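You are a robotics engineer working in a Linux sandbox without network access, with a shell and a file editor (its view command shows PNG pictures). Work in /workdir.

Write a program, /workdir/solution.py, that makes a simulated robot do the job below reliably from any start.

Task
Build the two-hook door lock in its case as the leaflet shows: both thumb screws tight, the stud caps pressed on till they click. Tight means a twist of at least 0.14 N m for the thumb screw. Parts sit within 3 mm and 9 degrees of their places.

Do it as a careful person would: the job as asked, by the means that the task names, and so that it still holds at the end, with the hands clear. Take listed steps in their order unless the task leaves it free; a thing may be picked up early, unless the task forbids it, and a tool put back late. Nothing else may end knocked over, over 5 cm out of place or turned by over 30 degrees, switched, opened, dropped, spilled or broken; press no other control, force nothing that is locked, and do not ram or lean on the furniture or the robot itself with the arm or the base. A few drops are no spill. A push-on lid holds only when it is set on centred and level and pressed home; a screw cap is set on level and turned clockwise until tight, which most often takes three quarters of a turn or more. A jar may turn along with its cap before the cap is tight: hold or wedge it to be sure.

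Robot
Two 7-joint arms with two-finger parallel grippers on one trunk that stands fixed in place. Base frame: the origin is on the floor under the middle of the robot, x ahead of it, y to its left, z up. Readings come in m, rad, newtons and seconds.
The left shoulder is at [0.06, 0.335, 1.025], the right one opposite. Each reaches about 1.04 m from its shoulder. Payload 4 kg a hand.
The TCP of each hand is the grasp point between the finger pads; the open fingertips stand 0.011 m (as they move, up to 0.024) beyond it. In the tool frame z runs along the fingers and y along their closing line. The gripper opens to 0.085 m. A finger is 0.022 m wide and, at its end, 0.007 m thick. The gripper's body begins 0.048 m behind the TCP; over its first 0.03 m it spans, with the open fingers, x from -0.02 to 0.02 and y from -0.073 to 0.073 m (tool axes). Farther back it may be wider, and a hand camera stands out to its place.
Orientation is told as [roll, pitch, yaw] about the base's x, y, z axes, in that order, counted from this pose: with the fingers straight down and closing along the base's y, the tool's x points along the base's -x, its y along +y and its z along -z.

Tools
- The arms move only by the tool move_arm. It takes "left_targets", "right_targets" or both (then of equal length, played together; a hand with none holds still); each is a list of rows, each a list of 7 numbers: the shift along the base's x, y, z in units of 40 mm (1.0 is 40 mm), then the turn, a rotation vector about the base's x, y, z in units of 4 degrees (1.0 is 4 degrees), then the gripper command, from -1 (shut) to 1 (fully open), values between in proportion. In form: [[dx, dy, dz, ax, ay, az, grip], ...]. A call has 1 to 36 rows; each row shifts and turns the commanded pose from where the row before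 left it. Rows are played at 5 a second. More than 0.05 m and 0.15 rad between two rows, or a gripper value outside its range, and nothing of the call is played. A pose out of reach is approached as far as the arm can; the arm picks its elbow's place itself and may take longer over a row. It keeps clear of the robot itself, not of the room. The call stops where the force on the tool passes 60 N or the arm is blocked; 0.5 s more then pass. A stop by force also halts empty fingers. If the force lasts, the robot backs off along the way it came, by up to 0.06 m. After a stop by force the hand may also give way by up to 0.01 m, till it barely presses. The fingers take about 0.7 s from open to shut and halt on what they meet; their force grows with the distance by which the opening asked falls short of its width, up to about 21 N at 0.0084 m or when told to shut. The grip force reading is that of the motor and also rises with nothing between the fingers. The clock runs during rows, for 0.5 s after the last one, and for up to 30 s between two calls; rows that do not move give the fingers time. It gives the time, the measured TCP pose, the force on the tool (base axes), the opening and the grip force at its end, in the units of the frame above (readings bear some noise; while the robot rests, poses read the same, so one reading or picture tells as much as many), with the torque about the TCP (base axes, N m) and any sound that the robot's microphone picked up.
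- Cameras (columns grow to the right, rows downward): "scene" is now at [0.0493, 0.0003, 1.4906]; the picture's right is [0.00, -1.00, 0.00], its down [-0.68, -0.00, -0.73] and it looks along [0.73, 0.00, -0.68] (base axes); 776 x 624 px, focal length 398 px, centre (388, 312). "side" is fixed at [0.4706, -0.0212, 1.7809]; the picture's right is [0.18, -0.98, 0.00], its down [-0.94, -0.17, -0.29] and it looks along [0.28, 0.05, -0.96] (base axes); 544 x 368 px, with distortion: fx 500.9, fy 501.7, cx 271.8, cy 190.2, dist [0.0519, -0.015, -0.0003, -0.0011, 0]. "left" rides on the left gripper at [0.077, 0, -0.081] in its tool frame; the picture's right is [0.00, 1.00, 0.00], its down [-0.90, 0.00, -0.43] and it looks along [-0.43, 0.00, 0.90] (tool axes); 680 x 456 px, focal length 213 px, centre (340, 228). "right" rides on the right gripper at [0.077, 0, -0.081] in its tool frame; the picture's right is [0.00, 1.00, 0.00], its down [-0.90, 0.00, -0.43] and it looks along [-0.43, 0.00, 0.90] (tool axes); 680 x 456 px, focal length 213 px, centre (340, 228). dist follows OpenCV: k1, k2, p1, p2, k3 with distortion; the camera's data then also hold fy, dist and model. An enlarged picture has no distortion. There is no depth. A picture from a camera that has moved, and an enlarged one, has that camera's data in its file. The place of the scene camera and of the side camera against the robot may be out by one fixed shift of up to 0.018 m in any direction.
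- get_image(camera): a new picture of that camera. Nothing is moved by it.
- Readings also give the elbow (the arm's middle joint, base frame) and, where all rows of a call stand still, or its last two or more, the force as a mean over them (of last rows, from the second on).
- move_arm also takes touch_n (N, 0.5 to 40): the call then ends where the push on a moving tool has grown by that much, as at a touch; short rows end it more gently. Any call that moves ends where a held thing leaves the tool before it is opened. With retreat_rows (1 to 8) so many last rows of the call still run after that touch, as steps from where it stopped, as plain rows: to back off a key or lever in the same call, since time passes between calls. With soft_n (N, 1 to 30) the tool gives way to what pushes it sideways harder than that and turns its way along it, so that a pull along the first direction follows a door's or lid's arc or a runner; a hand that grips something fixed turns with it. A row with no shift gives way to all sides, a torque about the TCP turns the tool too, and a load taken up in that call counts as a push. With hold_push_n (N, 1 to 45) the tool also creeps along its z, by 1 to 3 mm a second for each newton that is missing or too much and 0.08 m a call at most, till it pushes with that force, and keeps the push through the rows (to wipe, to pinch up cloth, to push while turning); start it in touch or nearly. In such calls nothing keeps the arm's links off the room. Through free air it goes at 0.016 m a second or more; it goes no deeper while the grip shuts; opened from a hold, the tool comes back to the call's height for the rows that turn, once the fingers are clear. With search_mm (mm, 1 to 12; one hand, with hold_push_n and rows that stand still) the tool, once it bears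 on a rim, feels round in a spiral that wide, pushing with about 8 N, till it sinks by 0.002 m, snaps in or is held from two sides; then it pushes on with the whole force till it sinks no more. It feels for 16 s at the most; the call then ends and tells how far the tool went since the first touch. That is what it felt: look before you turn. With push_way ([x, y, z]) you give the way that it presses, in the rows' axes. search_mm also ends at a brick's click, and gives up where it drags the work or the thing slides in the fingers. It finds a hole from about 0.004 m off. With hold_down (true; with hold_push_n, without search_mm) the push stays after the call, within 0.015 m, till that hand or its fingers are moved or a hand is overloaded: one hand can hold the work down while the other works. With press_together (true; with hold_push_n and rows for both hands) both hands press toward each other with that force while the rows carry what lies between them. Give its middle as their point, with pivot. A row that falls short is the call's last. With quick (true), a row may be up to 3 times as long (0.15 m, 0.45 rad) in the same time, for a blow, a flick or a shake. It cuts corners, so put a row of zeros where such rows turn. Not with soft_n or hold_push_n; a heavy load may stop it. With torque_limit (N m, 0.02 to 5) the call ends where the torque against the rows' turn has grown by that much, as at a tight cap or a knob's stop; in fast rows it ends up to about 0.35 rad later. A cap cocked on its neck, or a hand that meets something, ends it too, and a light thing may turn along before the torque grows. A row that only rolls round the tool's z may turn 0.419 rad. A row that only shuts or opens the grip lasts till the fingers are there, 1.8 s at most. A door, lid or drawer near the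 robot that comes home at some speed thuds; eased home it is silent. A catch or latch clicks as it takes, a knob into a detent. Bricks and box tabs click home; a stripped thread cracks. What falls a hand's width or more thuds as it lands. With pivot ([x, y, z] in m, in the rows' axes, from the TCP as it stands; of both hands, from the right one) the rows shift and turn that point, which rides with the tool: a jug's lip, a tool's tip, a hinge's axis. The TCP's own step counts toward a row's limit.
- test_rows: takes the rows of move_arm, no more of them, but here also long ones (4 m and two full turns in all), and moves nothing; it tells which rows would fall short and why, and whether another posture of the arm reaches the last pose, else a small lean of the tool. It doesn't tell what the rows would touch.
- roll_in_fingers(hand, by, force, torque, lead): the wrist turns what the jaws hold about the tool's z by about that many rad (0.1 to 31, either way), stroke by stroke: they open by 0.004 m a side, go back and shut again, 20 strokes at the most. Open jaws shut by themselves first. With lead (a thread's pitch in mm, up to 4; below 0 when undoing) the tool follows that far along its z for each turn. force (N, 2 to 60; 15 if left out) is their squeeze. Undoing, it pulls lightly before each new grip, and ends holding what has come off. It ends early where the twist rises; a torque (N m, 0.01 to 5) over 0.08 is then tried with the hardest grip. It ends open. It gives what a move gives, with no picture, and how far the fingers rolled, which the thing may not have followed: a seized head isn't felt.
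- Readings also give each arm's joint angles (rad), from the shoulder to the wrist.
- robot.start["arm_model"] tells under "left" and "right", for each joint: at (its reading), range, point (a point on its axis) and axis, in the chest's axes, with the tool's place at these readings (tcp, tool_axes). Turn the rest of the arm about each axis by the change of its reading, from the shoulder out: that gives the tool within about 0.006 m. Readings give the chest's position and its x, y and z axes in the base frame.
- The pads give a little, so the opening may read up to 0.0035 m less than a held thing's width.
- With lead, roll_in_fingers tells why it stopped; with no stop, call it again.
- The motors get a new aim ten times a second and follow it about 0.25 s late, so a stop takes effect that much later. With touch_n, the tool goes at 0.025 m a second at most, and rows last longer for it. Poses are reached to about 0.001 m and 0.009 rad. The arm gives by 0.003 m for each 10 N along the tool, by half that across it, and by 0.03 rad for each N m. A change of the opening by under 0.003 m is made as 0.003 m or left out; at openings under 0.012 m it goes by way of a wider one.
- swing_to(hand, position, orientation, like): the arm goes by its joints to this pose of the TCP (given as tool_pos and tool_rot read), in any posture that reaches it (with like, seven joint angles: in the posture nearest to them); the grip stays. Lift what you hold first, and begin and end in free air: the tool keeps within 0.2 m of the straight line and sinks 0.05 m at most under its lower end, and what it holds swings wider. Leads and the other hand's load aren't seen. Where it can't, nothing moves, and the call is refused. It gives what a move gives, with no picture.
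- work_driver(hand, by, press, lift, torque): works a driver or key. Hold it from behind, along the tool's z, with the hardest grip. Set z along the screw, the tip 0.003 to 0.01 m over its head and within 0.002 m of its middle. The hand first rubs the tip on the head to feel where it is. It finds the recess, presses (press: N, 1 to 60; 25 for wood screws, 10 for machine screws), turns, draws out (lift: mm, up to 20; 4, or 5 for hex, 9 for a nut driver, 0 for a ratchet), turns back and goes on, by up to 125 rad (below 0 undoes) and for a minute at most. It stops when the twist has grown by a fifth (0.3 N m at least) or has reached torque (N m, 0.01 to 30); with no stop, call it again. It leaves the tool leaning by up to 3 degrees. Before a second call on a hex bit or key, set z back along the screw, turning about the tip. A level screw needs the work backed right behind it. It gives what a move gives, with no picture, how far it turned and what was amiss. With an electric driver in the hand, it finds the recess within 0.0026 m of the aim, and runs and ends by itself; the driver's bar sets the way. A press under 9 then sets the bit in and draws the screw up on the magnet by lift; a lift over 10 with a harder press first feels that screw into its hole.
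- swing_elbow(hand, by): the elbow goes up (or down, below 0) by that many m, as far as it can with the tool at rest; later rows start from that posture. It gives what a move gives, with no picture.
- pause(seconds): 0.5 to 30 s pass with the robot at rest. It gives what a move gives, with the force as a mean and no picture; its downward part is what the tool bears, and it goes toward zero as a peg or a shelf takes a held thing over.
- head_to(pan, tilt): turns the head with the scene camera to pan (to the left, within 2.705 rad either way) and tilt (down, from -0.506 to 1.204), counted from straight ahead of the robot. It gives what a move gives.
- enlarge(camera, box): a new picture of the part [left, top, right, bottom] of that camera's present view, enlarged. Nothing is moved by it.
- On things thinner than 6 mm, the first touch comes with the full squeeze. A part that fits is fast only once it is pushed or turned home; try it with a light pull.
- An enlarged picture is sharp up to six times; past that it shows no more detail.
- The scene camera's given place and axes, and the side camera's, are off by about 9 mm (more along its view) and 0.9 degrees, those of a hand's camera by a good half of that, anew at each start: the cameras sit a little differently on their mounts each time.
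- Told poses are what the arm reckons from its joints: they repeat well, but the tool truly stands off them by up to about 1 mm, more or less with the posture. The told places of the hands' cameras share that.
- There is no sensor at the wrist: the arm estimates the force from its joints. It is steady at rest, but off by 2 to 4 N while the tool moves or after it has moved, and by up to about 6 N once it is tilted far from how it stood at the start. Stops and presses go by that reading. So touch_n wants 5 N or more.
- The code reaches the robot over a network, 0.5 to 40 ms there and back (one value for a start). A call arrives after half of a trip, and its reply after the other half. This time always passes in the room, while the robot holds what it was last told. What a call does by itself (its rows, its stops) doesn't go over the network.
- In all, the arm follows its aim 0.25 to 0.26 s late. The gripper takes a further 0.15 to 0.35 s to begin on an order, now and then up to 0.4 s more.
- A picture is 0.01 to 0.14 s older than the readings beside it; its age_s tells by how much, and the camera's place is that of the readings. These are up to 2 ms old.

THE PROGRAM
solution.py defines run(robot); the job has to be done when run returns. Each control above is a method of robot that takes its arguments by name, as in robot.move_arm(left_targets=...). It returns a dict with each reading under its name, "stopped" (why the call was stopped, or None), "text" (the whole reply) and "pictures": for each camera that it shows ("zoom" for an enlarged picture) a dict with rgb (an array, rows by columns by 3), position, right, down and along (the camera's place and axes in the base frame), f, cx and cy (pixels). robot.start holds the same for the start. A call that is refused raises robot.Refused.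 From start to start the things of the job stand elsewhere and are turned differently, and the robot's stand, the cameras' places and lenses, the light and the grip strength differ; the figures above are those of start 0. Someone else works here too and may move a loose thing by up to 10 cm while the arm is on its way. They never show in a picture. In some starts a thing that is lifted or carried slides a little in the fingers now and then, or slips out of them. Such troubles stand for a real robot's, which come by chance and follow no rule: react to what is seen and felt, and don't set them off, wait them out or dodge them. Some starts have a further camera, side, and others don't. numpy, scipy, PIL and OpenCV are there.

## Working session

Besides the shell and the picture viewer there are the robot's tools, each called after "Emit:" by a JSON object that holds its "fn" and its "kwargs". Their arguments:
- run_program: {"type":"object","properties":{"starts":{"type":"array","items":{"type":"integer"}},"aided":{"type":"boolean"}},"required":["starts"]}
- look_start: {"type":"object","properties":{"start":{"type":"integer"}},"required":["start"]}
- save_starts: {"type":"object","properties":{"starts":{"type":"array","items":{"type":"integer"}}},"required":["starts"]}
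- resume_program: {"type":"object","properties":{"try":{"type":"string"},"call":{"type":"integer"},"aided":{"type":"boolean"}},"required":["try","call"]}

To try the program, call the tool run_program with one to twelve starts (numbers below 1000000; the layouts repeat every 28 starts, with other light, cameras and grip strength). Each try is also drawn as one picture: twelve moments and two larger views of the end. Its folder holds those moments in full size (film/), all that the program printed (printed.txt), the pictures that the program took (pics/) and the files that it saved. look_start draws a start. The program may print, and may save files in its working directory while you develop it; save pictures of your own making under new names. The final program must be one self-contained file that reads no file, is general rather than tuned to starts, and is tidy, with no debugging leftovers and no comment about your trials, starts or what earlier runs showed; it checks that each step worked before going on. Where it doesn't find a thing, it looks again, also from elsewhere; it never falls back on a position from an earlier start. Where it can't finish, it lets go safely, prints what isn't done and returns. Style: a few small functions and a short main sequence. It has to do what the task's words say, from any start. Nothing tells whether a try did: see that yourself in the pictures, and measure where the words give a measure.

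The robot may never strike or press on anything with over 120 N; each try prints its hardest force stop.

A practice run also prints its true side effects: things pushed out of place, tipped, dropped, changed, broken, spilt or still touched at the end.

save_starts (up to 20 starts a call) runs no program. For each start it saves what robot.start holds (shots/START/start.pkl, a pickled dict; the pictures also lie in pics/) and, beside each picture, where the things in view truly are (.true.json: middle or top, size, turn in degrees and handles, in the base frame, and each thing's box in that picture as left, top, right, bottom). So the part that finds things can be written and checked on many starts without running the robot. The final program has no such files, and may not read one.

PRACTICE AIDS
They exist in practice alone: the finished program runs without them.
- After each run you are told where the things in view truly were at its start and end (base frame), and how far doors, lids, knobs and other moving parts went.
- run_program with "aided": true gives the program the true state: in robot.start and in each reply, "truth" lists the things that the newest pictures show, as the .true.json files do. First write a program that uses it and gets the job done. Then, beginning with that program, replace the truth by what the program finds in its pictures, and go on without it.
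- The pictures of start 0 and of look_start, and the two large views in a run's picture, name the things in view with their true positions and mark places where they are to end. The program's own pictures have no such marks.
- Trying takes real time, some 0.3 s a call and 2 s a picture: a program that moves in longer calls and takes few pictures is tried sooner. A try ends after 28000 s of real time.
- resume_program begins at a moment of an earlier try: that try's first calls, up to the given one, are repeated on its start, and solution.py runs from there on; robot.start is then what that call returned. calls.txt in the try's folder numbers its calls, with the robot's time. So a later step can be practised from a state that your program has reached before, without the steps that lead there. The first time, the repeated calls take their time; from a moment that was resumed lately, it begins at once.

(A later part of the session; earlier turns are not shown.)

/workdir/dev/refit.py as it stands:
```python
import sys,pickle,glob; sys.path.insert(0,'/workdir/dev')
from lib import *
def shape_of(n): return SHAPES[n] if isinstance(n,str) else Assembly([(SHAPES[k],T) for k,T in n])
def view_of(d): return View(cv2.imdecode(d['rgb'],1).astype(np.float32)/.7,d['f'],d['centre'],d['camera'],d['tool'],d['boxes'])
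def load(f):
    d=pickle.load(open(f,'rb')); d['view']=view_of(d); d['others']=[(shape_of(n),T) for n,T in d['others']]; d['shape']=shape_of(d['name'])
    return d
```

```bash
cd /workdir && cat src/60_bench.py
```

```text
# ---------------------------------------------------------------- looking at things and moving them

OUTLOOKS = ((660, 110, 370), (705, 190, 420), (620, 40, 300))
TURNING_LANE = (580.0, 660.0)
# The likely shifts and turns of a held part in the tool's axes: gripped firmly, after a slide, after a long one.
SLIDES = (((0.7, 0.3, 0.2), (0.3, 0.3, 1)), ((3, 0.3, 3), (0.5, 6, 2)), ((6, 0.3, 6), (0.5, 15, 4)))


@dataclass
class Load:
    """A held thing, its pose in the tool's frame, and the width at which it is gripped."""
    thing: Thing
    held: np.ndarray
    width: float


def missing(things):
    return [kind for kind in KINDS.values() for _ in range(kind.count - sum(thing.kind is kind for thing in things))]


def other_rests(thing):
    """All the ways in which a thing might lie on the table where it is."""
    kind, middle = thing.kind, thing.middle
    return [pose((*middle[:2], TABLE), yaw) @ pose(apply(rest, kind.shape.middle) * (-1, -1, 0)) @ rest
            for rest in kind.rests for yaw in kind.yaws(rest, 20)]


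def credit(shape, found, view):
    """The evidence for a fit, of which little is left where the table shows inside its outline."""
    bareness = contour(shape, found.pose, view).bareness(0.5, 70) if found.evidence > 0 else 1.0
    return found.evidence * (1 - bareness) ** 6 * marking(shape, found.pose, view)


def fit_held(shape, guess, pinch, view, doubt):
    """The fit of a held part; a slide is believed where it suits the view better by doubt. A long part may also swivel."""
    def swivelled(angle):
        T = pose(pinch[:3, 3], rot=turn(angle * guess[:3, 2])) @ pose(-pinch[:3, 3]) @ guess
        for wide in (1.0, 0.4):
            rival = fit(shape, T, wide * freedom(T, (4, 1, 8), (4, 8, 5), pinch), [view])
            T = rival.pose
        return rival

    fits = [fit(shape, guess, freedom(guess, shifts, turns, pinch), [view]) for shifts, turns in SLIDES]
    found = fits[np.argmax([rival.support - k * doubt for k, rival in enumerate(fits)])]
    if found.support < 0.7 and shape.radius > 30:
        rival = best_fit(map(swivelled, range(-40, 41, 8)))
        return rival if rival.support > found.support + 0.1 else found
    return found


def locate_in_hand(hand, doubt=0.08):
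    """Finds how a held thing sits in the fingers."""
    load = hand.load
    if abs(hand.opening - load.width) > 3:
        hand.load = Load(load.thing, load.held, hand.opening) if hand.opening > 2 else None
        raise Trouble(f"the {load.thing.kind.name} slipped in the fingers")
    shape, guess = load.thing.kind.shape, hand.tool @ load.held
    view, pinch = hand.look(apply(guess, shape.corners)), hand.tool @ pose((0, 0, fingertip(load.width) - 5))
    load.held = inv(hand.tool) @ fit_held(shape, guess, pinch, view, doubt).pose


class Bench:
    """The two hands, the table, the known things on it, the site of the lock, and of each kind the one handled last."""

    def __init__(self, robot):
        self.hands = [Hand(robot, "left", 1), Hand(robot, "right", -1)]
        self.things, self.table, self.site, self.handled, self.surveys = [], None, None, {}, 0

    @property
    def lock(self):
        return [thing for thing in self.things if thing.seat is not None]

    @property
    def loose(self):
        return [thing for thing in self.things if thing.seat is None]

    def whole_lock(self):
        """The lock as far as it is built, as one thing."""
        kind = Kind("lock", 1, "grey", 360)
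        kind.shape = Assembly([(thing.kind.shape, inv(self.site) @ thing.pose) for thing in self.lock])
        return Thing(kind, self.site)

    def vacancies(self, kind):
        """Where the seats are that still wait for parts of a kind."""
        seats = [self.site @ pose(seat) for name, *seat in LEAFLET if name == kind.name]
        return seats[sum(thing.kind is kind for thing in self.lock):]

    def note_lock_at(self, place, yaw):
        site = pose((*place[:2], TABLE), yaw)
        for thing in self.lock:
            thing.pose = site @ inv(self.site) @ thing.pose
        self.site = site

    def obstacles(self, *but):
        return np.concatenate([thing.skin for thing in self.things if thing not in but] + [self.table.backdrop])

    def neighbours(self, thing):
        return [other.body for other in self.things if other is not thing and
                norm(other.middle - thing.middle) < other.kind.shape.radius + thing.kind.shape.radius + 20]

    def overlapping(self, thing):
        """The other things that reach over or under a thing."""
        return [other for other in self.things
                if other is not thing and cdist(thing.skin[::3, :2], other.skin[::3, :2]).min() < 2]

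    def taken(self, but=None):
        """Clouds of points on the other things and on the lock's site."""
        site = [] if self.site is None else [apply(self.site, SITE)]
        return [thing.skin for thing in self.things if thing is not but] + site

    def use(self, hand):
        """Gets the other hand out of the way."""
        for other in self.hands:
            if other is not hand and norm(offset(other.tool, other.home)[:3]) > 20:
                self.travel(other, other.home)
        return hand

    def travel(self, hand, goal):
        """Takes a hand and its load over everything to a goal, turning well off the leaflet."""
        change = hand.stance(goal) - hand.stance(hand.tool)
        if norm(change[:2]) < 8 and norm(change[3:]) < 5:
            return hand.move(raised(goal, max(0, -change[2])), goal)
        load = [apply(hand.load.held, hand.load.thing.kind.shape.corners)] if hand.load else []
        corners = np.concatenate([*load, *(list(itertools.product(*box.T)) for box in gripper_boxes(hand.opening))])
        ceiling = 12 + max([TABLE + 45] + [thing.corners[:, 2].max() for thing in self.things])

        def over(T, near=0.0, far=np.inf, spare=0.0):
            lift = max(0, ceiling + spare - apply(T, corners)[:, 2].min())
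            return pose((np.clip(T[0, 3], near, far) - T[0, 3], 0, lift)) @ T

        near, far = TURNING_LANE
        if abs(hand.wrist_turn(goal) - hand.wrist_turn(hand.tool)) > 40:
            upright = over(tool_pose(*hand.stance(hand.tool)[:4]), near, far, 0 if hand.load else 40)
            hand.move(over(hand.tool), over(hand.tool, far=far), upright)
            hand.swing(hand.tool[:3, 3], hand.wrist_turn(goal))
        hand.move(over(hand.tool), over(hand.tool, far=far), over(goal, far=far), over(goal), goal)

    def view_from(self, hand, x, y, height):
        """A wide view down from a place over the table."""
        self.use(hand).asked = FULLY_OPEN
        hand.relevel(-hand.level)
        tool = tool_pose(0, 0, 0, 180, 15)
        self.travel(hand, pose((x, y, TABLE + height) - apply(tool, hand.mount[:3, 3])) @ tool)
        return hand.overlook()

    def scan_table(self):
        """Views of the whole table, from other places each time."""
        x, *sides = OUTLOOKS[self.surveys % len(OUTLOOKS)]
        self.surveys += 1
        return [Scan(self.view_from(hand, x, y * hand.sign, 360)) for hand in self.hands for y in sides]

    def take_stock(self, scans):
        """Brings the list of things up to date from the scans, and gives those that are new in it."""
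        lock = self.lock
        whole = [self.whole_lock()] if lock else []
        known = [thing for thing in whole + self.loose
                 if thing.perched or thing.kind.name in ("rack", "stand") or still_there(thing, scans, self.things)]
        wanted = [thing.kind for thing in whole if thing not in known] + missing(lock + known)
        table = self.table and Table(scans, self.things, self.table)
        found = find_things(scans, wanted, known, table) if wanted else []
        self.things = lock + [thing for thing in known + found if thing.kind.name in KINDS]
        for thing in found:
            if thing.kind.name == "lock" and norm(thing.pose[:, 3] - self.site[:, 3]) < 120:
                self.note_lock_at(thing.pose[:, 3], bearing(thing.pose[:, 0]))
        self.table = Table(scans, self.things, table)
        for hand in self.hands:
            hand.bound = max(OWN_HALF_WIDTH, self.table.half_width(hand.sign) - 60)
        return found

    def survey(self, afresh=False):
        """Looks over the table till every thing is found, and takes a close look at those that have moved.

        A lost part is also searched for where it was last and in the lock. Each round asks for less evidence."""
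        if afresh:
            self.things = self.lock
        for rigour, sides in ((1.0, ()), (0.7, (70, -70)), (0.35, ())):
            for thing in self.take_stock(self.scan_table()):
                if thing.fallen and thing.kind.grips:
                    self.examine(thing, rigour)
            for kind, thing in self.handled.items():
                for spot in [apply(self.site, side * X) for side in sides] or [thing.middle]:
                    if kind in missing(self.things):
                        self.search_near(kind, spot, rigour)
            if not missing(self.things):
                return

    def examine(self, thing, rigour):
        """Sees from close by how a thing lies that may have fallen. If it is not there it is forgotten."""
        plan = not self.overlapping(thing) and best_plan(self.hands, thing, [thing.pose], [0], self.obstacles(thing))
        if not plan or self.locate(self.approach(thing, plan, 45), thing) < 0.15 + 0.3 * rigour:
            self.things.remove(thing)
            self.search_near(thing.kind, thing.middle, rigour, [thing.pose])

    def search_near(self, kind, spot, rigour, guesses=()):
        """Looks from three sides for a part that may have fallen onto or between other things near a spot."""
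        hand, (x, y) = self.hands[int(spot[1] < 0)], np.clip(spot[:2], (575, -420), (720, 420))
        views = [self.view_from(hand, x + ahead, y + aside, 230) for ahead, aside in ((-35, -55), (-35, 55), (45, 0))]
        if self.lock:
            lock = self.whole_lock()
            found = fit(*lock.body, freedom(lock.pose, (2, 2, 0), (0, 0, 1.5)), views)
            if found.support > 0.42:
                self.note_lock_at(found.pose[:, 3], bearing(found.pose[:, 0]))
            guesses = [*guesses, *self.vacancies(kind)]
        found, gain = search(kind, spot[:2], views, self.things, guesses)
        if gain > 11 * rigour * kind.shape.radius and self.table.bears(apply(found, kind.shape.middle)):
            thing = Thing(kind, kind.settled(found), fallen=True)
            if self.overlapping(thing) or norm(apply(found, kind.shape.corners) - thing.corners, axis=1).max() > 4:
                thing.pose, thing.perched = found, True
            self.things.append(thing)

    def locate(self, hand, thing):
        """Finds a thing again from close by, however it lies if it may have fallen, and tells how well that fits."""
        def near(guess):
            turns = (2 * aloft, 2 * aloft, 1.5 if shape.radius > 60 and not doubtful else 5)
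            sinking = 3 if racked else 1.3 * thing.perched
            return fit(shape, guess, freedom(guess, (2.5, 2.5, sinking), turns, pose(apply(guess, shape.middle))), [view], others)

        shape, others = thing.kind.shape, self.neighbours(thing)
        racked, doubtful = thing.kind.name in RACKED and not thing.perched, thing.fallen and not thing.perched
        aloft, view = racked or thing.perched, hand.look(thing.corners, 20 if doubtful else 12)
        yaws = range(0, 180, 15) if thing.kind.name == "cylinder" and thing.upright else (0,)
        found = best_fit(near(thing.pose @ pose(yaw=yaw)) for yaw in yaws)
        if doubtful:
            rival = max(map(near, other_rests(thing)), key=lambda rival: credit(shape, rival, view))
            found = rival if credit(shape, rival, view) > 1.1 * credit(shape, found, view) else found
        off_rack = racked and found.pose[2, 3] < TABLE + 3.5
        thing.pose = pose((*found.pose[:2, 3], TABLE), bearing(found.pose[:, 0])) if off_rack else found.pose
        return found.support

    def locate_lock(self, hand, seat, others=()):
        """Finds the lock again, and the hand's height over it, as they are at a seat."""
        lock, focus = self.whole_lock(), seat[:3, 3]
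        view = hand.look(lock.corners, 5)
        for wide, least in ((1, 0.42), (3, 0.3)):
            found = fit(*lock.body, freedom(lock.pose, (2 * wide, 2 * wide, 1), (0.3, 0.3, wide)), [view], others)
            if found.support > least:
                there, yaw = apply(found.pose, focus), bearing(found.pose[:, 0])
                hand.relevel(TABLE + focus[2] - there[2])
                return self.note_lock_at(there - turn((0, 0, yaw)) @ focus, yaw)
        raise Trouble("the lock is not where it was")

    def approach(self, thing, plan, height):
        """Brings a plan's hand, with open fingers, to a height over its grasp."""
        self.use(plan.hand).asked = min(FULLY_OPEN, plan.opening)
        self.travel(plan.hand, raised(thing.pose @ plan.tool, height))
        return plan.hand

    def reach_down(self, hand, grasp, deeper=0.0):
        """Lowers the open fingers to a grasp, and deeper if they can, and tells whether they got there.

        Where the table is near and within their reach they touch it first, which gives the true height."""
        hand.trim(raised(grasp, 10), (0.6, 0.6, 2, 0.6, 0.6, 0.8))
        gap = tip_height(grasp, hand.opening)
        if gap > 14 or overreach(raised(grasp, -gap), gripper_boxes(hand.opening), self.obstacles(), 0.5) > -2:
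            return not hand.feel(hand.tool[2, 3] - grasp[2, 3] + deeper, stride=3) or hand.tool[2, 3] < grasp[2, 3] + 1.5
        touched = hand.feel(tip_height(hand.tool, hand.opening) + 9)
        error = tip_height(hand.tool, hand.opening)
        if not touched or error > 2.5:
            return False
        hand.relevel(-error)
        return not hand.play([np.r_[Z * max(gap, 1), 0, 0, 0], STILL])

    def grip(self, thing, plan):
        """Grips a thing from just over it and lifts it. A hold that fails is liked less from then on."""
        hand, grasp, width = plan.hand, thing.pose @ plan.tool, plan.hold.grip.width
        reached = self.reach_down(hand, grasp, 2.0 * thing.perched)
        self.things.remove(thing)
        if reached:
            hand.open_to(0)
        if abs(hand.opening - width) > 2.5:
            plan.hold.cost += 3
            raise Trouble(f"the fingers did not close on the {thing.kind.name}")
        thing.perched = False
        hand.load = Load(thing, pose((inv(hand.tool) @ grasp)[:3, 3] * (1, 0, 1)) @ inv(plan.tool), width)
        hand.move(raised(hand.tool, 36), stride=12)

    def pick(self, thing, goals, extra):
        """Looks at a thing from close by and takes it up so that it can go to one of the goals."""
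        self.handled[thing.kind], up = thing, thing.pose[2, :3]
        plan = best_plan(self.hands, thing, goals, extra, self.obstacles(thing))
        if plan is None:
            self.pull_out(thing)
            raise Trouble(f"the {thing.kind.name} could not be taken as it lay")
        hand = self.approach(thing, plan, 45)
        if self.locate(hand, thing) < 0.2:
            self.things.remove(thing)
        if thing not in self.things or up @ thing.pose[2, :3] < 0.9:
            raise Trouble(f"the {thing.kind.name} is not as it was")
        plan = best_plan([hand], thing, goals, extra, self.obstacles(thing)) or plan
        self.approach(thing, plan, 10)
        self.grip(thing, plan)
        return plan

    def pull_out(self, thing):
        """Takes a part anyhow, though it may turn in the fingers, and lays it on a free spot, to be found anew."""
        rough = self.handled[thing.kind] = as_it_lies(thing)
        spots, extra = clear_spots(self.table, rough.kind, rough.kind.rests[0], self.taken(thing), 800)
        plan = best_plan(self.hands, rough, spots, extra + spots[:, 0, 3] / 40, self.obstacles(thing))
        if plan is None:
            raise Trouble(f"no hand can take the {thing.kind.name}")
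        hand, goal = self.approach(rough, plan, 10), spots[plan.goal] @ plan.tool
        if self.reach_down(hand, rough.pose @ plan.tool, 2.0 * thing.perched):
            hand.open_to(plan.hold.grip.width)
            hand.close_in()
        self.things.remove(thing)
        if hand.opening > 2 and not hand.asked:
            hand.load = Load(rough, inv(plan.tool), hand.opening)
            hand.move(raised(hand.tool, 36), stride=12)
            self.travel(hand, raised(goal, 40))
            hand.feel(44)
            hand.load = None
            hand.open_to(plan.opening)
        hand.let_go()

    def lower(self, hand, spot):
        """Lowers a held thing onto a spot till it touches, and tells by how much it misses the spot then."""
        load = hand.load
        self.travel(hand, raised(spot, 45) @ inv(load.held))
        locate_in_hand(hand)
        goal = spot @ inv(load.held)
        goal = raised(goal, max(0, -tip_height(goal, load.width)))
        hand.move(raised(goal, 12), stride=15)
        hand.feel(17)
        return (hand.tool - goal)[:3, 3]

    def set_down(self, hand, spot):
        """Sets a held thing down on the table. A long one may sag, and touch early."""
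        thing, miss = hand.load.thing, self.lower(hand, spot)
        if miss[2] > 3 + thing.kind.shape.radius / 18:
            self.table.top[self.table.cells(thing.skin)] = False
            raise Trouble(f"something is in the way of the {thing.kind.name}")
        thing.pose = thing.kind.settled(pose(miss * (1, 1, 0)) @ spot)
        self.things.append(thing)
        hand.let_go()

    def shift(self, thing, spots, extra):
        """Takes a thing to one of some spots on the table."""
        plan = self.pick(thing, spots, extra)
        self.set_down(plan.hand, spots[plan.goal])

    def stopovers(self, thing, goal):
        lock = np.concatenate([other.skin for other in self.lock] + [self.table.backdrop])
        return stopovers(self.hands, self.table, thing, self.taken(thing), goal, lock)

    def put_aside(self, thing):
        """Takes a loose part to a free spot from which it can go to its seat later."""
        self.shift(thing, *self.stopovers(thing, self.vacancies(thing.kind)[0]))

    def make_room(self, thing):
        """Puts the nearest loose part aside if it is such parts that keep the hands from a thing, and tells whether it did."""
        gaps = {other: cdist(other.skin[::5], thing.skin[::5]).min() for other in self.loose
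                if other is not thing and other.kind.grips}
        near = [other for other in gaps if gaps[other] < 70]
        crowded = near and best_plan(self.hands, thing, [thing.pose], [0], self.obstacles(thing, *near))
        if crowded:
            self.put_aside(min(near, key=gaps.get))
        return crowded

    def unstack(self):
        """Puts aside what has fallen onto the lock or onto other parts."""
        for thing in self.loose:
            if thing.perched and any(other.kind.grips for other in self.overlapping(thing)):
                self.put_aside(thing)

    def free_hands(self):
        """Sets down what a hand still holds, to be found anew, and lifts the hands off the work."""
        for hand in self.hands:
            if hand.load:
                kind, grasp = hand.load.thing.kind, inv(hand.load.held)
                groups = [clear_spots(self.table, kind, rest, self.taken()) for rest in kind.rests]
                spots, costs = map(np.concatenate, zip(*groups))
                costs += np.minimum(hand.strain(spots @ grasp), 50) + norm((spots - hand.tool)[:, :2, 3], axis=1) / 100
                self.lower(hand, spots[costs.argmin()])
            if hand.load or hand.tool[2, 3] < TABLE + 100:
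                hand.let_go()
```

```bash
cd /workdir && cat src/70_job.py; cat dev/t_mem.py
```

```text
# ---------------------------------------------------------------- the job

TRIES = 14
TIGHT_NM, LAST_TWIST_NM = 0.15, 0.25
# Where a part is aimed at each try, off its seat along the tool's x and y.
AIMS = ((0, 0), (0, 0), (1.5, 0), (-1.5, 0), (0, 1), (0, -1), (3, 0), (-3, 0))


def get_ready(bench):
    """Brings the arms into their working posture and gauges their cameras."""
    for hand in bench.hands:
        hand.swing(hand.home[:3, 3], hand.wrist_turn(hand.home))
    for hand in bench.hands:
        bench.use(hand).gauge_camera()


def named(things, name):
    found = [thing for thing in things if thing.kind.name == name]
    if not found:
        raise Trouble(f"the {name} was not found")
    return found


def set_up_case(bench):
    """Puts the case where both hands reach it well, after clearing that place."""
    case, = named(bench.things, "case")
    sites, costs = site_costs(bench.hands, bench.table, case, bench.things)
    bench.site = sites[costs.argmin()]
    for thing in bench.loose:
        if thing is not case and thing.kind.grips and in_the_way(thing, bench.site) < 10:
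            bench.put_aside(thing)
    if not np.allclose(bench.site, case.pose):
        bench.shift(case, [bench.site], [0])
    bench.site, case.seat = case.pose, np.eye(4)


def place_of(bench, kind, seat):
    """Where a seat is now, going by the part that it mates with."""
    mate, = named(bench.lock, MATES.get(kind.name, "case"))
    place = pose(mate.pose[:3, 3], bearing(mate.pose[:, 0])) @ inv(mate.seat) @ seat
    return raised(place, TABLE + seat[2, 3] - place[2, 3])


def fetch(bench, kind, goals):
    """Takes up a part for one of the goals, first standing it up or moving it where that makes for a better way."""
    def direct_cost(thing):
        plan = thing.upright and best_plan(bench.hands, thing, goals, [0] * len(goals), bench.obstacles(thing))
        return plan.cost if plan else np.inf

    thing = min(named(bench.loose, kind.name), key=direct_cost)
    for _ in range(4):
        direct = direct_cost(thing)
        if direct < 12:
            break
        spots, extra = bench.stopovers(thing, goals[0])
        detour = best_plan(bench.hands, thing, spots, extra, bench.obstacles(thing))
        if detour and detour.cost + DETOUR / 2 < direct:
            bench.shift(thing, spots, extra)
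        elif direct < np.inf or not bench.make_room(thing):
            break
    return thing, bench.pick(thing, goals, [0] * len(goals))


def press_home(hand, goal):
    """Presses on a held part that has met something, and tells whether it has entered its seat."""
    if hand.tool[2, 3] > goal[2, 3] + 0.7:
        hand.press(12)
    return hand.tool[2, 3] < goal[2, 3] + 4


def click_on(hand, place):
    """Presses the cap at a place with the shut fingertips, and tells whether it has clicked and not popped off since."""
    def clicked():
        return hand.heard.rfind("snap") > hand.heard.rfind("pop")

    over, opening = hand.tool, hand.asked
    touch = pose(apply(place, SHAPES["cap"].high * Z), rot=over[:3, :3]) @ pose((0, 0, -fingertip(0)))
    hand.open_to(0)
    hand.move(raised(touch, 12), stride=12)
    hand.feel(16)
    for force in (32, 42):
        if not clicked():
            hand.press(force)
    hand.move(raised(touch, 20), over, stride=12)
    hand.open_to(opening)
    return clicked()


def insert(bench, hand, seat):
    """Lowers a held part into its seat and lets go of it."""
    load, kind, hand.heard = hand.load, hand.load.thing.kind, ""
    for k, aim in enumerate(AIMS):
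        bench.travel(hand, raised(place_of(bench, kind, seat), kind.entry + 25) @ inv(load.held))
        locate_in_hand(hand, 0.02 if k == 1 else 0.08)
        bench.locate_lock(hand, seat, [(kind.shape, hand.tool @ load.held)])
        goal = place_of(bench, kind, seat) @ inv(load.held) @ pose((*aim, 0))
        hand.move(raised(goal, kind.entry + 4), stride=12)
        hand.trim(raised(goal, kind.entry + 4), (0.3, 0.3, 2, 0.4, 0.4, 0.2 if kind.shape.radius > 60 else 0.6))
        hand.feel(kind.entry + 8)
        if press_home(hand, goal):
            return hand.let_go()
        hand.move(raised(hand.tool, kind.entry + 12), stride=12)
    raise Trouble(f"the {kind.name} does not go in")


def inspect(bench, hand, thing, seat, depth=1.0):
    """Looks at a part in the lock, and gives its fit as it is and its pose if it is level and at its seat's height."""
    thing.pose = place_of(bench, thing.kind, seat)
    bench.locate_lock(hand, seat, [thing.body] * (thing.seat is None))
    thing.pose = place_of(bench, thing.kind, seat)
    view, others = hand.look(thing.corners), bench.neighbours(thing)
    free = fit(*thing.body, freedom(thing.pose, (1, 1, depth), (1, 1, 2)), [view], others)
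    return free, fit(*thing.body, freedom(thing.pose, (1, 1, 0), (0, 0, 2)), [view], others).pose


def fit_part(bench, name, *seat):
    """Puts a part into its seat and sees that it sits there."""
    kind = KINDS[name]
    seats = [pose(seat, yaw) for yaw in range(0, 360, kind.period)]
    thing, plan = fetch(bench, kind, [place_of(bench, kind, seat) for seat in seats])
    hand, seat = plan.hand, seats[plan.goal]
    for again, least in ((False, 0.4), (True, 0.2), (True, 0.2)):
        if again:
            bench.approach(thing, plan, 10)
            bench.grip(thing, plan)
        insert(bench, hand, seat)
        home = name != "cap" or click_on(hand, place_of(bench, kind, seat))
        bench.things.append(thing)
        found, level = inspect(bench, hand, thing, seat)
        miss = offset(found.pose, thing.pose)
        if home and found.support > least and norm(miss[:2]) < 2.5 and abs(miss[2]) < 2.2 and norm(miss[3:]) < 6:
            thing.pose, thing.seat = level, seat
            return
        if found.support > 0.4:
            thing.pose = found.pose
    raise Trouble(f"the {name} does not sit right")


def turn_till_tight(hand, travel):
    """Rolls a gripped screw in till it is tight, gives it a last hard twist, and tells whether it then stays tight.

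    Between the rolls the open fingers follow the head down, by its travel at most."""
    def resists(by, torque):
        reply = hand.call("roll_in_fingers", hand=hand.side, by=by, torque=torque, lead=1.0)
        return "torque asked for" in (reply["stopped"] or "")

    start = hand.tool[2, 3]
    for rolls in range(1, 7):
        if resists(31, TIGHT_NM):
            resists(1, LAST_TWIST_NM)
            if resists(1, TIGHT_NM):
                return True
        hand.trim(raised(hand.tool, start - min(2 * rolls, travel) - hand.tool[2, 3]), (2, 2, 0.6, 2, 2, 2))
    return False


def tighten(bench, screw):
    """Grips a screw's head from straight above, turns it tight and sees that it has gone home."""
    head = screw.kind.grips[0]
    grasps = np.array([tool_pose(0, 0, head.heights[0] + 4 + fingertip(head.width), yaw) for yaw in range(0, 360, ROUND)])
    costs = np.array([hand.strain(screw.pose @ grasps) for hand in bench.hands])
    k, g = np.unravel_index(costs.argmin(), costs.shape)
    hand, grasp = bench.use(bench.hands[k]), grasps[g]
    hand.asked = head.width + APPROACH
    bench.travel(hand, raised(screw.pose @ grasp, 45))
    bench.locate_lock(hand, screw.seat)
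    goal = screw.pose @ grasp
    hand.move(raised(goal, 10), stride=12)
    if not bench.reach_down(hand, goal):
        raise Trouble("the fingers met something over the screw")
    hand.open_to(0)
    hand.press(6)
    hand.asked = head.width + APPROACH
    tight = turn_till_tight(hand, screw.pose[2, 3] - TABLE - TIGHT_SCREW_HEIGHT)
    hand.let_go()
    screw.seat = raised(screw.seat, TIGHT_SCREW_HEIGHT - screw.seat[2, 3])
    found, _ = inspect(bench, hand, screw, screw.seat, depth=2.0)
    short = found.pose[2, 3] - screw.pose[2, 3]
    if not tight or short > 2:
        screw.pose = raised(screw.pose, max(0, short))
        raise Trouble("the screw is not tight")


def tighten_screws(bench):
    for screw in named(bench.lock, "screw")[::-1]:
        tighten(bench, screw)


def withdraw(bench):
    bench.free_hands()
    bench.use(None)


def persist(bench, step, *arguments):
    """Does a step, with a new look at the table after each failure, and tells whether it got done.

    At every fourth try it no longer trusts what it took the loose things for. It gives up on a trouble that stays."""
    troubles = []
    for attempt in range(TRIES):
        try:
            if attempt and bench.table:
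                bench.free_hands()
                bench.survey(afresh=attempt % 4 == 0)
                bench.unstack()
            step(bench, *arguments)
            return True
        except Trouble as trouble:
            print(f"Trouble: {trouble}.")
            troubles.append(str(trouble))
            if troubles.count(troubles[-1]) > 7:
                break
    return False


def run(robot):
    bench = Bench(robot)
    steps = [("ready the hands", get_ready), ("find the parts", Bench.survey), ("set the case ready", set_up_case),
             *((f"fit the {part[0]}", fit_part, *part) for part in INSIDE), ("tighten the screws", tighten_screws),
             *((f"fit the {part[0]}", fit_part, *part) for part in OUTSIDE)]
    while steps and persist(bench, *steps[0][1:]):
        steps.pop(0)
    persist(bench, withdraw)
    print("Not done: " + ", ".join(step[0] for step in steps) + "." if steps else "The lock is built.")
import sys,resource; sys.path.insert(0,'/workdir/dev')
def rss():
import numpy,scipy.ndimage,cv2,scipy.optimize,scipy.spatial; print('libs',rss())
from t_q2 import *
print('import',rss())
vs=pickle.load(open('runs/026_start27/s0056.pkl','rb'))['views']; scans=[Scan(view_of(v)) for v in vs]; print('scans',rss())
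th=find_things(scans,missing([]),[],None); print('find',rss()); tb=Table(scans,th,None); del scans; print('table',rss())
b=bench_of(pickle.load(open('runs/027_start0/ck_0055.pkl','rb'))); case=named(b.things,'case')[0]
t0=time.time(); s,c=site_costs(b.hands,b.table,case,b.things); b.site=s[c.argmin()]; print('site',rss(),b.site[:2,3],c.min(),time.time()-t0)
for n in ('guide','screw','hook','cap','lever','plunger'):
    t=named(b.things,n)[0]; t0=time.time(); sp,ex=b.stopovers(t,b.vacancies(t.kind)[0]); print('stop',n,len(holds_of(t.kind)),rss(),round(time.time()-t0,1),ex.min()); p=best_plan(b.hands,t,sp,ex,b.obstacles(t)); print('  plan',rss())
    if n in('screw','guide'):
        T=t.pose; t.pose=pose((*T[:2,3],TABLE))@t.kind.rests[1]; t0=time.time(); sp,ex=b.stopovers(t,b.vacancies(t.kind)[0]); print('  lying',rss(),round(time.time()-t0,1),ex.min()); t.pose=T
t=named(b.things,'backplate')[0]; r=as_it_lies(t); spots,extra=clear_spots(b.table,r.kind,r.kind.rests[0],b.taken(t),800); p=best_plan(b.hands,r,spots,extra,b.obstacles(t)); print('pull',rss())
t=named(b.things,'guide')[0]; r=as_it_lies(t); spots,extra=clear_spots(b.table,r.kind,r.kind.rests[0],b.taken(t),800); p=best_plan(b.hands,r,spots,extra,b.obstacles(t)); print('pull guide',rss())
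for f in ('runs/026_start26/q053.pkl','runs/026_start27/q104.pkl'):
    d=pickle.load(open(f,'rb')); b=bench_of(d['state']); search(KINDS[d['kind']],d['spot'],[view_of(v) for v in d['views']],b.things,d['guesses']); print('search',rss())
```

```bash
cd /workdir && cat dev/harness.py dev/exp6.py dev/t_q2.py | head -220; cat dev/ed.py
```

```text
import pickle as _pk, json as _js, glob as _gl, os as _os, time as _tm, sys, traceback
np.set_printoptions(suppress=True,linewidth=200,precision=2)
_N=[0]
def start_no(): return int(_os.getcwd().split('start')[-1].split('_')[0])
def overlay(v,items,tag,others=()):
    im=v.rgb[:,:,::-1].clip(0,255).astype(np.uint8).copy()
    for shape,T in items:
        c=contour(shape,T,v,others,spacing=5,most=900)
        for u,o in zip(v.project(c.points),c.outline): cv2.circle(im,tuple(np.round(u*16).astype(int)),12,(255,0,255) if o else (255,200,0),-1,cv2.LINE_AA,4)
    cv2.putText(im,tag,(4,16),0,.55,(0,0,255),2); cv2.imwrite(f'o{_N[0]:03d}.jpg',im)
def sp(T): return f"{T[:3,3].round(1)} {turn_vector(T).round(1)}"
_LOG=open('log.txt','w'); _T=[0]; _CALLS=[0]; _B=[None]; _R=[None]
def log(*a): _flush(); print(f'{_T[0]:.0f}s c{_CALLS[0]} o{_N[0]}',*a,file=_LOG,flush=True)
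class _Robot:
    def __init__(s,r): s._r=r; s.start=r.start; s.Refused=r.Refused
    def __getattr__(s,n):
        f=getattr(s._r,n)
        def g(**a):
            _flush(); _CALLS[0]+=1
            r=f(**a)
            if 'time_s' in r:
                _T[0]=r['time_s']; _R[0]=r
                if _T[0]>2700: raise RuntimeError('practice time cap')
                if _B[0] and hasattr(_B[0],'hands') and -1e3*r['right_elbow'][1]>_B[0].hands[1].bound+10: log('  ELBOW',r['right_elbow'],_B[0].hands[1].bound)
            if n not in('enlarge','get_image'):
                extra=[l for l in r['text'].splitlines() if not l.startswith(('left_','right_','time_s','chest','head')) and 'joints allow' not in l and not l.startswith(('hardest press','stops so far')) and n!='swing_elbow' and 'changed by as much as was asked' not in l and not('touch_n' in a and 'touch' in l)]
                if extra: log('  text:',n,' | '.join(extra)[:300])
            return r
        return g
def _name(shape): return [(_name(s),T) for s,T in shape.bodies] if isinstance(shape,Assembly) else [k for k,s in SHAPES.items() if s is shape][0]
def _dumpview(v): return dict(rgb=cv2.imencode('.jpg',(v.rgb*.7).clip(0,255).astype(np.uint8),[1,95])[1],f=v.f,centre=v.centre,camera=v.camera,tool=v.tool,boxes=v.boxes)
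_fit=fit; _PEND=[]
def _flush():
    if not _PEND: return
    P=_PEND[:]; _PEND.clear(); who,shape,guess,spread,v,others,f=max(P,key=lambda p:p[-1].support if len(P)<14 else p[-1].evidence); _N[0]+=1
    name=_name(shape); short=name if isinstance(name,str) else 'lock'
    overlay(v,[(shape,f.pose)],f'{_N[0]} {who} {short} {f.support:.2f}',others)
    _pk.dump(dict(name=name,who=who,guess=guess,spread=spread,found=f.pose,others=[(_name(o),T) for o,T in others],**_dumpview(v)),open(f'f{_N[0]:03d}.pkl','wb'))
    show=P if len(P)<4 else [P[0],(who,shape,P[0][2],spread,v,others,f)]
    fr=v.tool[:3,:3].T if who=='locate_in_hand' else np.eye(3)
    log('   fit',who,short,' | '.join(f'{p[-1].support:.2f} {(offset(p[-1].pose,p[2]).reshape(2,3)@fr.T).ravel().round(1)}' for p in show))
def fit(shape,guess,spread,views,others=()):
    f=_fit(shape,guess,spread,views,others); fr=sys._getframe(1)
    while fr.f_code.co_name.startswith('<') or fr.f_code.co_name in('near','best_fit'): fr=fr.f_back
    if shape is OPEN_FINGERS:
        if len(views)==3: log('   gauge',f'{f.support:.2f}')
    elif views[0].size[0]==680: _PEND.append((fr.f_code.co_name,shape,guess,spread,views[0],others,f))
    return f
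def _wrap(owner,name,before=None,after=None):
    g=globals(); old=getattr(owner,name) if owner else g[name]
    def new(*a,**k):
        if before: before(*a,**k)
        r=old(*a,**k)
        if after: after(r,*a,**k)
        return r
    setattr(owner,name,new) if owner else g.__setitem__(name,new)
_GOAL=[None]
def _rel(h):
    o=offset(h.tool,_GOAL[0]).reshape(2,3); return (o@(_B[0].site[:3,:3] if _B[0].site is not None else np.eye(3))).ravel().round(1)
_wrap(Bench,'pick',lambda b,t,*a:log('PICK',t.kind.name,sp(t.pose)),lambda p,b,t,goals,e:log('  picked',p.hand.side,p.hold.grip.width,f'open {p.hand.opening:.1f} cost {p.cost:.1f} stance',p.hand.stance(p.hand.tool).round(),'goal',sp(goals[p.goal])))
_wrap(Bench,'reach_down',lambda b,h,g,*a:setattr(h,'lv0',h.level),lambda r,b,h,g,*a:log('   reach',r,f'level {h.lv0:.1f}->{h.level:.1f} gap {tip_height(g,h.opening):.1f} off',offset(h.tool,g).round(1)))
_wrap(Bench,'lower',lambda b,h,s:log('  SETDOWN',h.load.thing.kind.name,sp(s)),lambda r,b,h,s:log('   lowered',r.round(1)))
_wrap(None,'press_home',lambda h,g:(_GOAL.__setitem__(0,g),log('   touch',h.load.thing.kind.name,_rel(h),f'level {h.level:.1f}')),lambda r,h,g:log('   pressed',r,_rel(h),_R[0][h.side+'_force']))
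_wrap(None,'inspect',None,lambda r,b,h,t,s,**k:log('  VERIFY',t.kind.name,f'{r[0].support:.2f}',offset(inv(b.site)@r[0].pose,s).round(1),'level',offset(inv(b.site)@r[1],s)[[0,1,5]].round(1)))
def _rolled(r,h,control,**a):
    if control=='roll_in_fingers': log('   rolled',a['by'],a['torque'],h.tool[:3,3].round(1),r[h.side+'_moment'],r.get('truth') and 'T')
_wrap(Hand,'call',None,_rolled)
_SV=[0]
_wrap(Hand,'call',lambda h,c,**a:c=='swing_elbow' and log('   tuck',h.side,h.elbow.round()))
def _scanned(scans,b):
    _SV[0]+=1; _pk.dump(dict(views=[_dumpview(s.view) for s in scans],state=_state(b,0)),open(f's{_CALLS[0]:04d}.pkl','wb'))
_wrap(Bench,'scan_table',None,_scanned)
_wrap(None,'find_things',None,lambda r,s,w,k,t:log('SURVEY wanted',len(w) if len(w)>6 else [x.name for x in w],'found',len(r) if len(r)>6 else [(t.kind.name,sp(t.pose)) for t in r]))
_search=search
def search(kind,spot,views,things,guesses):
    t=_tm.process_time(); T,gain=_search(kind,spot,views,things,guesses); _flush(); _N[0]+=1
    _pk.dump(dict(kind=kind.name,spot=spot,views=[_dumpview(v) for v in views],state=_state(_B[0],0),guesses=list(guesses),found=T),open(f'q{_N[0]:03d}.pkl','wb'))
    log('SEARCH',kind.name,spot.round(),f'gain {gain/kind.shape.radius:.1f}',T is not None and (apply(T,kind.shape.middle).round(1),T[2,:3].round(2),round(bearing(T[:,0]))),f'{_tm.process_time()-t:.0f}s')
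    return T,gain
_wrap(Bench,'pull_out',lambda b,t:log('PULLOUT',t.kind.name,sp(t.pose)))
def _state(b,step):
    return dict(start=start_no(),time=_T[0],calls=_CALLS[0],step=step,hands=[{k:v for k,v in h.__dict__.items() if k not in('robot','load')} for h in b.hands],
        things=[dict(t.__dict__,kind=t.kind.name) for t in b.things],table=b.table.__dict__ if b.table else None,
        rest={k:v for k,v in b.__dict__.items() if k not in('hands','things','table','handled')})
def _restore(b,d):
    for h,x in zip(b.hands,d['hands']): h.__dict__.update(x)
    b.things=[Thing(**dict(t,kind=KINDS[t['kind']])) for t in d['things']]
    if d['table']: b.table=Table.__new__(Table); b.table.__dict__.update(d['table'])
    b.__dict__.update(d['rest']); _CALLS[0]=d['calls']; _T[0]=d['time']; _STEP[1]=d['step']
_STEP=[0,0]; _init=Bench.__init__
def _init2(self,robot):
    t=robot.start['time_s']; _B[0]=self
    if 'left_tool_pos' not in robot.start or 'chest position' not in robot.start: robot.start.update(robot.pause(seconds=.5))
    _init(self,robot)
    if t==0: return
    for f in sorted(_gl.glob(f'/workdir/runs/*_start{start_no()}*/ck_*.pkl'))[::-1]:
        d=_pk.load(open(f,'rb'))
        if 'step' in d and abs(d['time']-t)<.6 and np.allclose([h['tool'][:2,3] for h in d['hands']],[1000*np.array(robot.start[s+'_tool_pos'][:2]) for s in('left','right')],atol=.5): _restore(self,d); log('resumed',f); return
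    raise SystemExit('no checkpoint at %s'%t)
Bench.__init__=_init2
_persist=persist; _STOP=[999]
def persist(bench,step,*a):
    _STEP[0]+=1
    if _STEP[0]<_STEP[1]: return True
    if _STEP[0]>_STOP[0] and step is not withdraw: return False
    _pk.dump(_state(bench,_STEP[0]),open(f'ck_{_CALLS[0]:04d}.pkl','wb')); log('STEP',_STEP[0],step.__name__,*a[:1])
    return _persist(bench,step,*a)
_Trouble=Trouble.__init__
def _tr(self,*a): _Trouble(self,*a); log('TROUBLE',*a)
Trouble.__init__=_tr
_run=run
def run(robot):
    t=_tm.time()
    try: _run(_Robot(robot))
    except Exception: log(traceback.format_exc()); print('EXC',traceback.format_exc()[-300:])
    log('END real',round(_tm.time()-t),'cpu',round(_tm.process_time()))
_wrap(Hand,'open_to',None,lambda r,h,o:o==0 and not h.load and log(f'   shut {h.opening:.1f}'))
_L={n:[p for p in LEAFLET if p[0]==n] for n in KINDS}
def _p(s): return [_L[w.strip('2')][int('2' in w)] for w in s.split()]
_PLANS={0:'cover',4:'cover',9:'detent cover',13:'hook hook2 cover',2:'cover',7:'cover cap cap2',15:'plunger cover backplate handle',
        20:'bar cover screw screw2',27:'cover cap cap2',11:'cover',12:'cover',18:'cover'}
def run(robot):
    global TRIES; TRIES=3; t=_tm.time()
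    r=_Robot(robot); b=Bench(r)
    try:
        persist(b,get_ready); persist(b,Bench.survey); persist(b,set_up_case)
        for part in _p(_PLANS[start_no()%28]):
            if _T[0]>600: break
            ok=persist(b,fit_part,*part); log('RESULT',part[0],ok)
            if not ok: break
    except Exception: log(traceback.format_exc())
    log('END real',round(_tm.time()-t),'cpu',round(_tm.process_time()))
import sys; sys.path.insert(0,'/workdir/dev')
from refit import *
def bench_of(d):
    b=Bench.__new__(Bench); b.hands=[]; b.handled={}
    for x in d['hands']: h=Hand.__new__(Hand); h.__dict__.update(x); h.load=None; b.hands.append(h)
    b.things=[Thing(**dict(t,kind=KINDS[t['kind']])) for t in d['things']]
    b.table=Table.__new__(Table); b.table.__dict__.update(d['table']); b.__dict__.update(d['rest']); return b
if __name__=='__main__':
  for f in sys.argv[1:]:
    d=pickle.load(open(f,'rb'))
    if d['found'] is None: continue
    b=bench_of(d['state']); t=Thing(KINDS[d['kind']],d['found'],perched=True,fallen=True); b.things.append(t)
    seat=next(pose(s) for n,*s in LEAFLET if n==t.kind.name); t0=time.time()
    spots,extra=b.stopovers(t,b.vacancies(t.kind)[0]); p=best_plan(b.hands,t,spots,extra,b.obstacles(t))
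    print(f[5:],d['kind'],np.isfinite(extra).sum(),p and (p.hand.side,p.hold.grip.width,round(p.opening-p.hold.grip.width),round(p.cost,1),(t.pose@p.tool)[:3,2].round(2)),f'{time.time()-t0:.0f}s')
def sub(f,a,b,n=1):
    f='/workdir/src/'+f; s=open(f).read(); assert s.count(a)>=1,(f,a); open(f,'w').write(s.replace(a,b) if n==0 else s.replace(a,b,n))
```

```bash
cd /workdir && OMP_NUM_THREADS=1 python dev/t_mem.py; ps aux --sort=-rss | head -5
```

```text
libs now 90 (anon 42) peak 90
import now 94 (anon 46) peak 94
scans now 338 (anon 285) peak 338
find now 377 (anon 319) peak 378
table now 378 (anon 319) peak 378
site now 378 (anon 320) peak 631 [610.  40.] 49.997813776516914 1.7844736576080322
stop guide 2070 now 368 (anon 309) peak 528 2.0 1.9643804975862296
  plan now 368 (anon 309) peak 368
  lying now 368 (anon 310) peak 526 2.7 2.02010858758707
stop screw 1810 now 369 (anon 310) peak 482 1.5 3.4375480225745925
  plan now 369 (anon 310) peak 369
  lying now 369 (anon 310) peak 438 2.1 16.734885546917823
stop hook 894 now 369 (anon 310) peak 369 1.0 1.737890875481955
  plan now 369 (anon 310) peak 369
stop cap 1940 now 370 (anon 311) peak 502 1.6 2.3489672732442988
  plan now 370 (anon 311) peak 370
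stop lever 2320 now 371 (anon 312) peak 465 1.4 1.515002996212841
  plan now 371 (anon 312) peak 371
stop plunger 920 now 371 (anon 313) peak 371 0.8 1.5839255862792194
  plan now 371 (anon 313) peak 371
pull now 372 (anon 313) peak 372
pull guide now 350 (anon 291) peak 1521
search now 369 (anon 310) peak 681
search now 351 (anon 292) peak 681
USER       PID %CPU %MEM    VSZ   RSS TTY      STAT START   TIME COMMAND
root         1  0.3  0.3  67200 14992 ?        S<Ll Dec23   3:49 /process_api --firecracker-init --addr 0.0.0.0:2024 --max-ws-buffer-size 32768 --block-local-connections --log-vsock-port 5002 --control-vsock-port 5001 --listen-vsock-port 2024 --tcp-readiness-only --auth-required
agent    11895  0.0  0.1   7112  4196 ?        R    14:08   0:00 ps aux --sort=-rss
agent      445  0.0  0.0   6024  3516 ?        Ss   Dec23   0:01 bash /dev/fd/3
```

```bash
cd /workdir && for f in tmp/mk1.txt tmp/mk2.txt; do grep -v "^The lock" $f | sed 's/.*cap:[^ ]* //' | cut -c1-400; done; cat dev/mock.py | head -90
```

```text
robot 822s cpu 28s {('handle', 4), ('plunger', 4), ('case', 'screw'), ('handle', 3), ('faceplate', 3), ('detent', 4), ('case', 3), ('stand', 'spindle')}
robot 737s cpu 18s {('case', 0), ('plunger', 4), ('case', 'screw'), ('detent', 1), ('stand', 'spindle')}
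robot 794s cpu 18s {('detent', 1), ('plunger', 4), ('case', 3), ('stand', 'spindle')}
robot 819s cpu 23s {('detent', 4), ('stand', 'spindle'), ('case', 3), ('plunger', 1), ('case', 'screw')}
robot 845s cpu 21s {('detent', 1), ('faceplate', 3), ('stand', 'spindle'), ('case', 3), ('plunger', 1), ('case', 'screw')}
robot 814s cpu 18s {('case', 3), ('stand', 'spindle'), ('detent', 4), ('plunger', 1)}
import sys; sys.path.insert(0,'/workdir/dev')
for f in sorted(__import__('glob').glob('/workdir/src/*.py')): exec(compile(open(f).read(),f,'exec'))
import pickle,time
np.set_printoptions(suppress=True,linewidth=200,precision=1)
FOUND=pickle.load(open('/workdir/dev/found.pkl','rb')); MOUNT=pickle.load(open('/workdir/dev/mounts.pkl','rb'))
G={}
class Fake:
    class Refused(Exception): pass
    def __init__(s):
        s.T={'left':tool_pose(431,160,1064,0),'right':tool_pose(500,-200,1013,0)}; s.o={'left':85.2,'right':85.2}; s.t=0; s.start=s.reply(); s.start['chest position']=[0,0,1.025]; s.hits=set()
    def reply(s,**k):
        r=dict(stopped=None); r.update(k)
        for side,T in s.T.items():
            r[side+'_tool_pos']=T[:3,3]/1e3; r[side+'_tool_rot']=Rotation.from_matrix(T[:3,:3]@DOWN).as_euler('xyz'); r[side+'_opening']=s.o[side]/1e3; r[side+'_joint angles']=[0]*7; r[side+'_elbow']=[.3,0,1.3]
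        return r
    def check(s,side):
        b=G['bench']; h=b.hands[side=='right']; T=s.T[side]
        if not b.table or T[2,3]>TABLE+330: return
        for name,p in [(t.kind.name,t.skin) for t in b.things if norm(t.middle[:2]-T[:2,3])<300]+[('leaflet',b.table.backdrop)]:
            q=apply(inv(T),p)
            for i,(lo,hi) in enumerate(gripper_boxes(s.o[side])):
                if np.all((q>lo+.3)&(q<hi-.3),1).any(): s.hits.add((name,i))
            if h.load and name!='leaflet':
                sh=h.load.thing.kind.shape; c=np.round((apply(inv(T@h.load.held),p)-sh.corner)/VOXEL).astype(int); c=c[np.all((c>=0)&(c<sh.core.shape),1)]
                if len(c) and sh.core[c[:,0],c[:,1],c[:,2]].sum()>3: s.hits.add((name,h.load.thing.kind.name))
        if tip_height(T,s.o[side])<-.3: s.hits.add(('table',0))
    def move_arm(s,left_targets=None,right_targets=None,**k):
        side='left' if left_targets else 'right'; rows=left_targets or right_targets; assert len(rows)<=36
        for r in rows:
            st=np.array(r[:6])*ROW_UNITS; assert norm(st[:3])<=50 and norm(st[3:])<=8.6,st; assert -1<=r[6]<=1
            s.T[side]=nudge(s.T[side],st); s.o[side]=(r[6]+1)/2*85.2 or G['width']; s.t+=.2
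            if CHECK and norm(st)>0: s.check(side)
        s.t+=.5
        return s.reply(**({'heard':'snap'} if k.get('hold_push_n',0)>25 else {}))
    def swing_to(s,hand,position,orientation,like):
        s.T[hand]=tool_pose(*np.array(position)*1e3,np.degrees(orientation[2])); s.t+=5; return s.reply()
    def roll_in_fingers(s,hand,**k): s.o[hand]=29.6; return s.reply(stopped='rose to the torque asked for')
def fit(shape,guess,spread,views,others=()): return Fit(guess,.8,100)
Hand.look=lambda *a:None
credit=lambda s,f,v:f.evidence
def gauge(h): h.mount=MOUNT[0,h.side]
Hand.gauge_camera=gauge
_feel=Hand.feel
def feel(h,down,stride=2.):
    who=sys._getframe(1).f_code.co_name
    _feel(h,down-{'reach_down':9*(stride==2),'lower':5,'insert':4,'click_on':4}[who],stride); return stride==2
Hand.feel=feel
def survey(b,afresh=False):
    if b.table: return
    th,top,leaf=FOUND[G['k']]; b.things=[Thing(KINDS[n],T) for n,T in th]; b.table=Table.__new__(Table); b.table.top,b.table.backdrop=top.copy(),leaf
    for h in b.hands: h.bound=max(OWN_HALF_WIDTH,b.table.half_width(h.sign)-60)
Bench.survey=survey
_grip=Bench.grip
def grip(b,t,p):
    G['width']=p.hold.grip.width; s=p.hand.stance(t.pose@p.tool); G['out'].append(f"{t.kind.name[:4]}:{p.hand.side[0]}{p.hold.grip.width:g}/{s[4]:.0f}/{p.cost:.0f}"); _grip(b,t,p)
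Bench.grip=grip
_sd=Bench.set_down
def sd(b,h,spot): G['out'][-1]+='>TABLE'+('' if spot[2,2]>.99 else '(lying)'); _sd(b,h,spot)
Bench.set_down=sd
_bi=Bench.__init__
def bi(b,r): _bi(b,r); G['bench']=b
Bench.__init__=bi
_tg=tighten
def tighten(b,s): G['width']=19.8; _tg(b,s)
CHECK=True
if __name__=='__main__':
    for k in [int(a) for a in sys.argv[1:]] or FOUND:
        G.update(k=k,out=[]); r=Fake(); t0=time.time(); run(r); b=G['bench']
        print(k,'site',b.site[:2,3],f'{bearing(b.site[:,0]):.0f}',' '.join(G['out']),f'robot {r.t:.0f}s cpu {time.time()-t0:.0f}s',r.hits)
```

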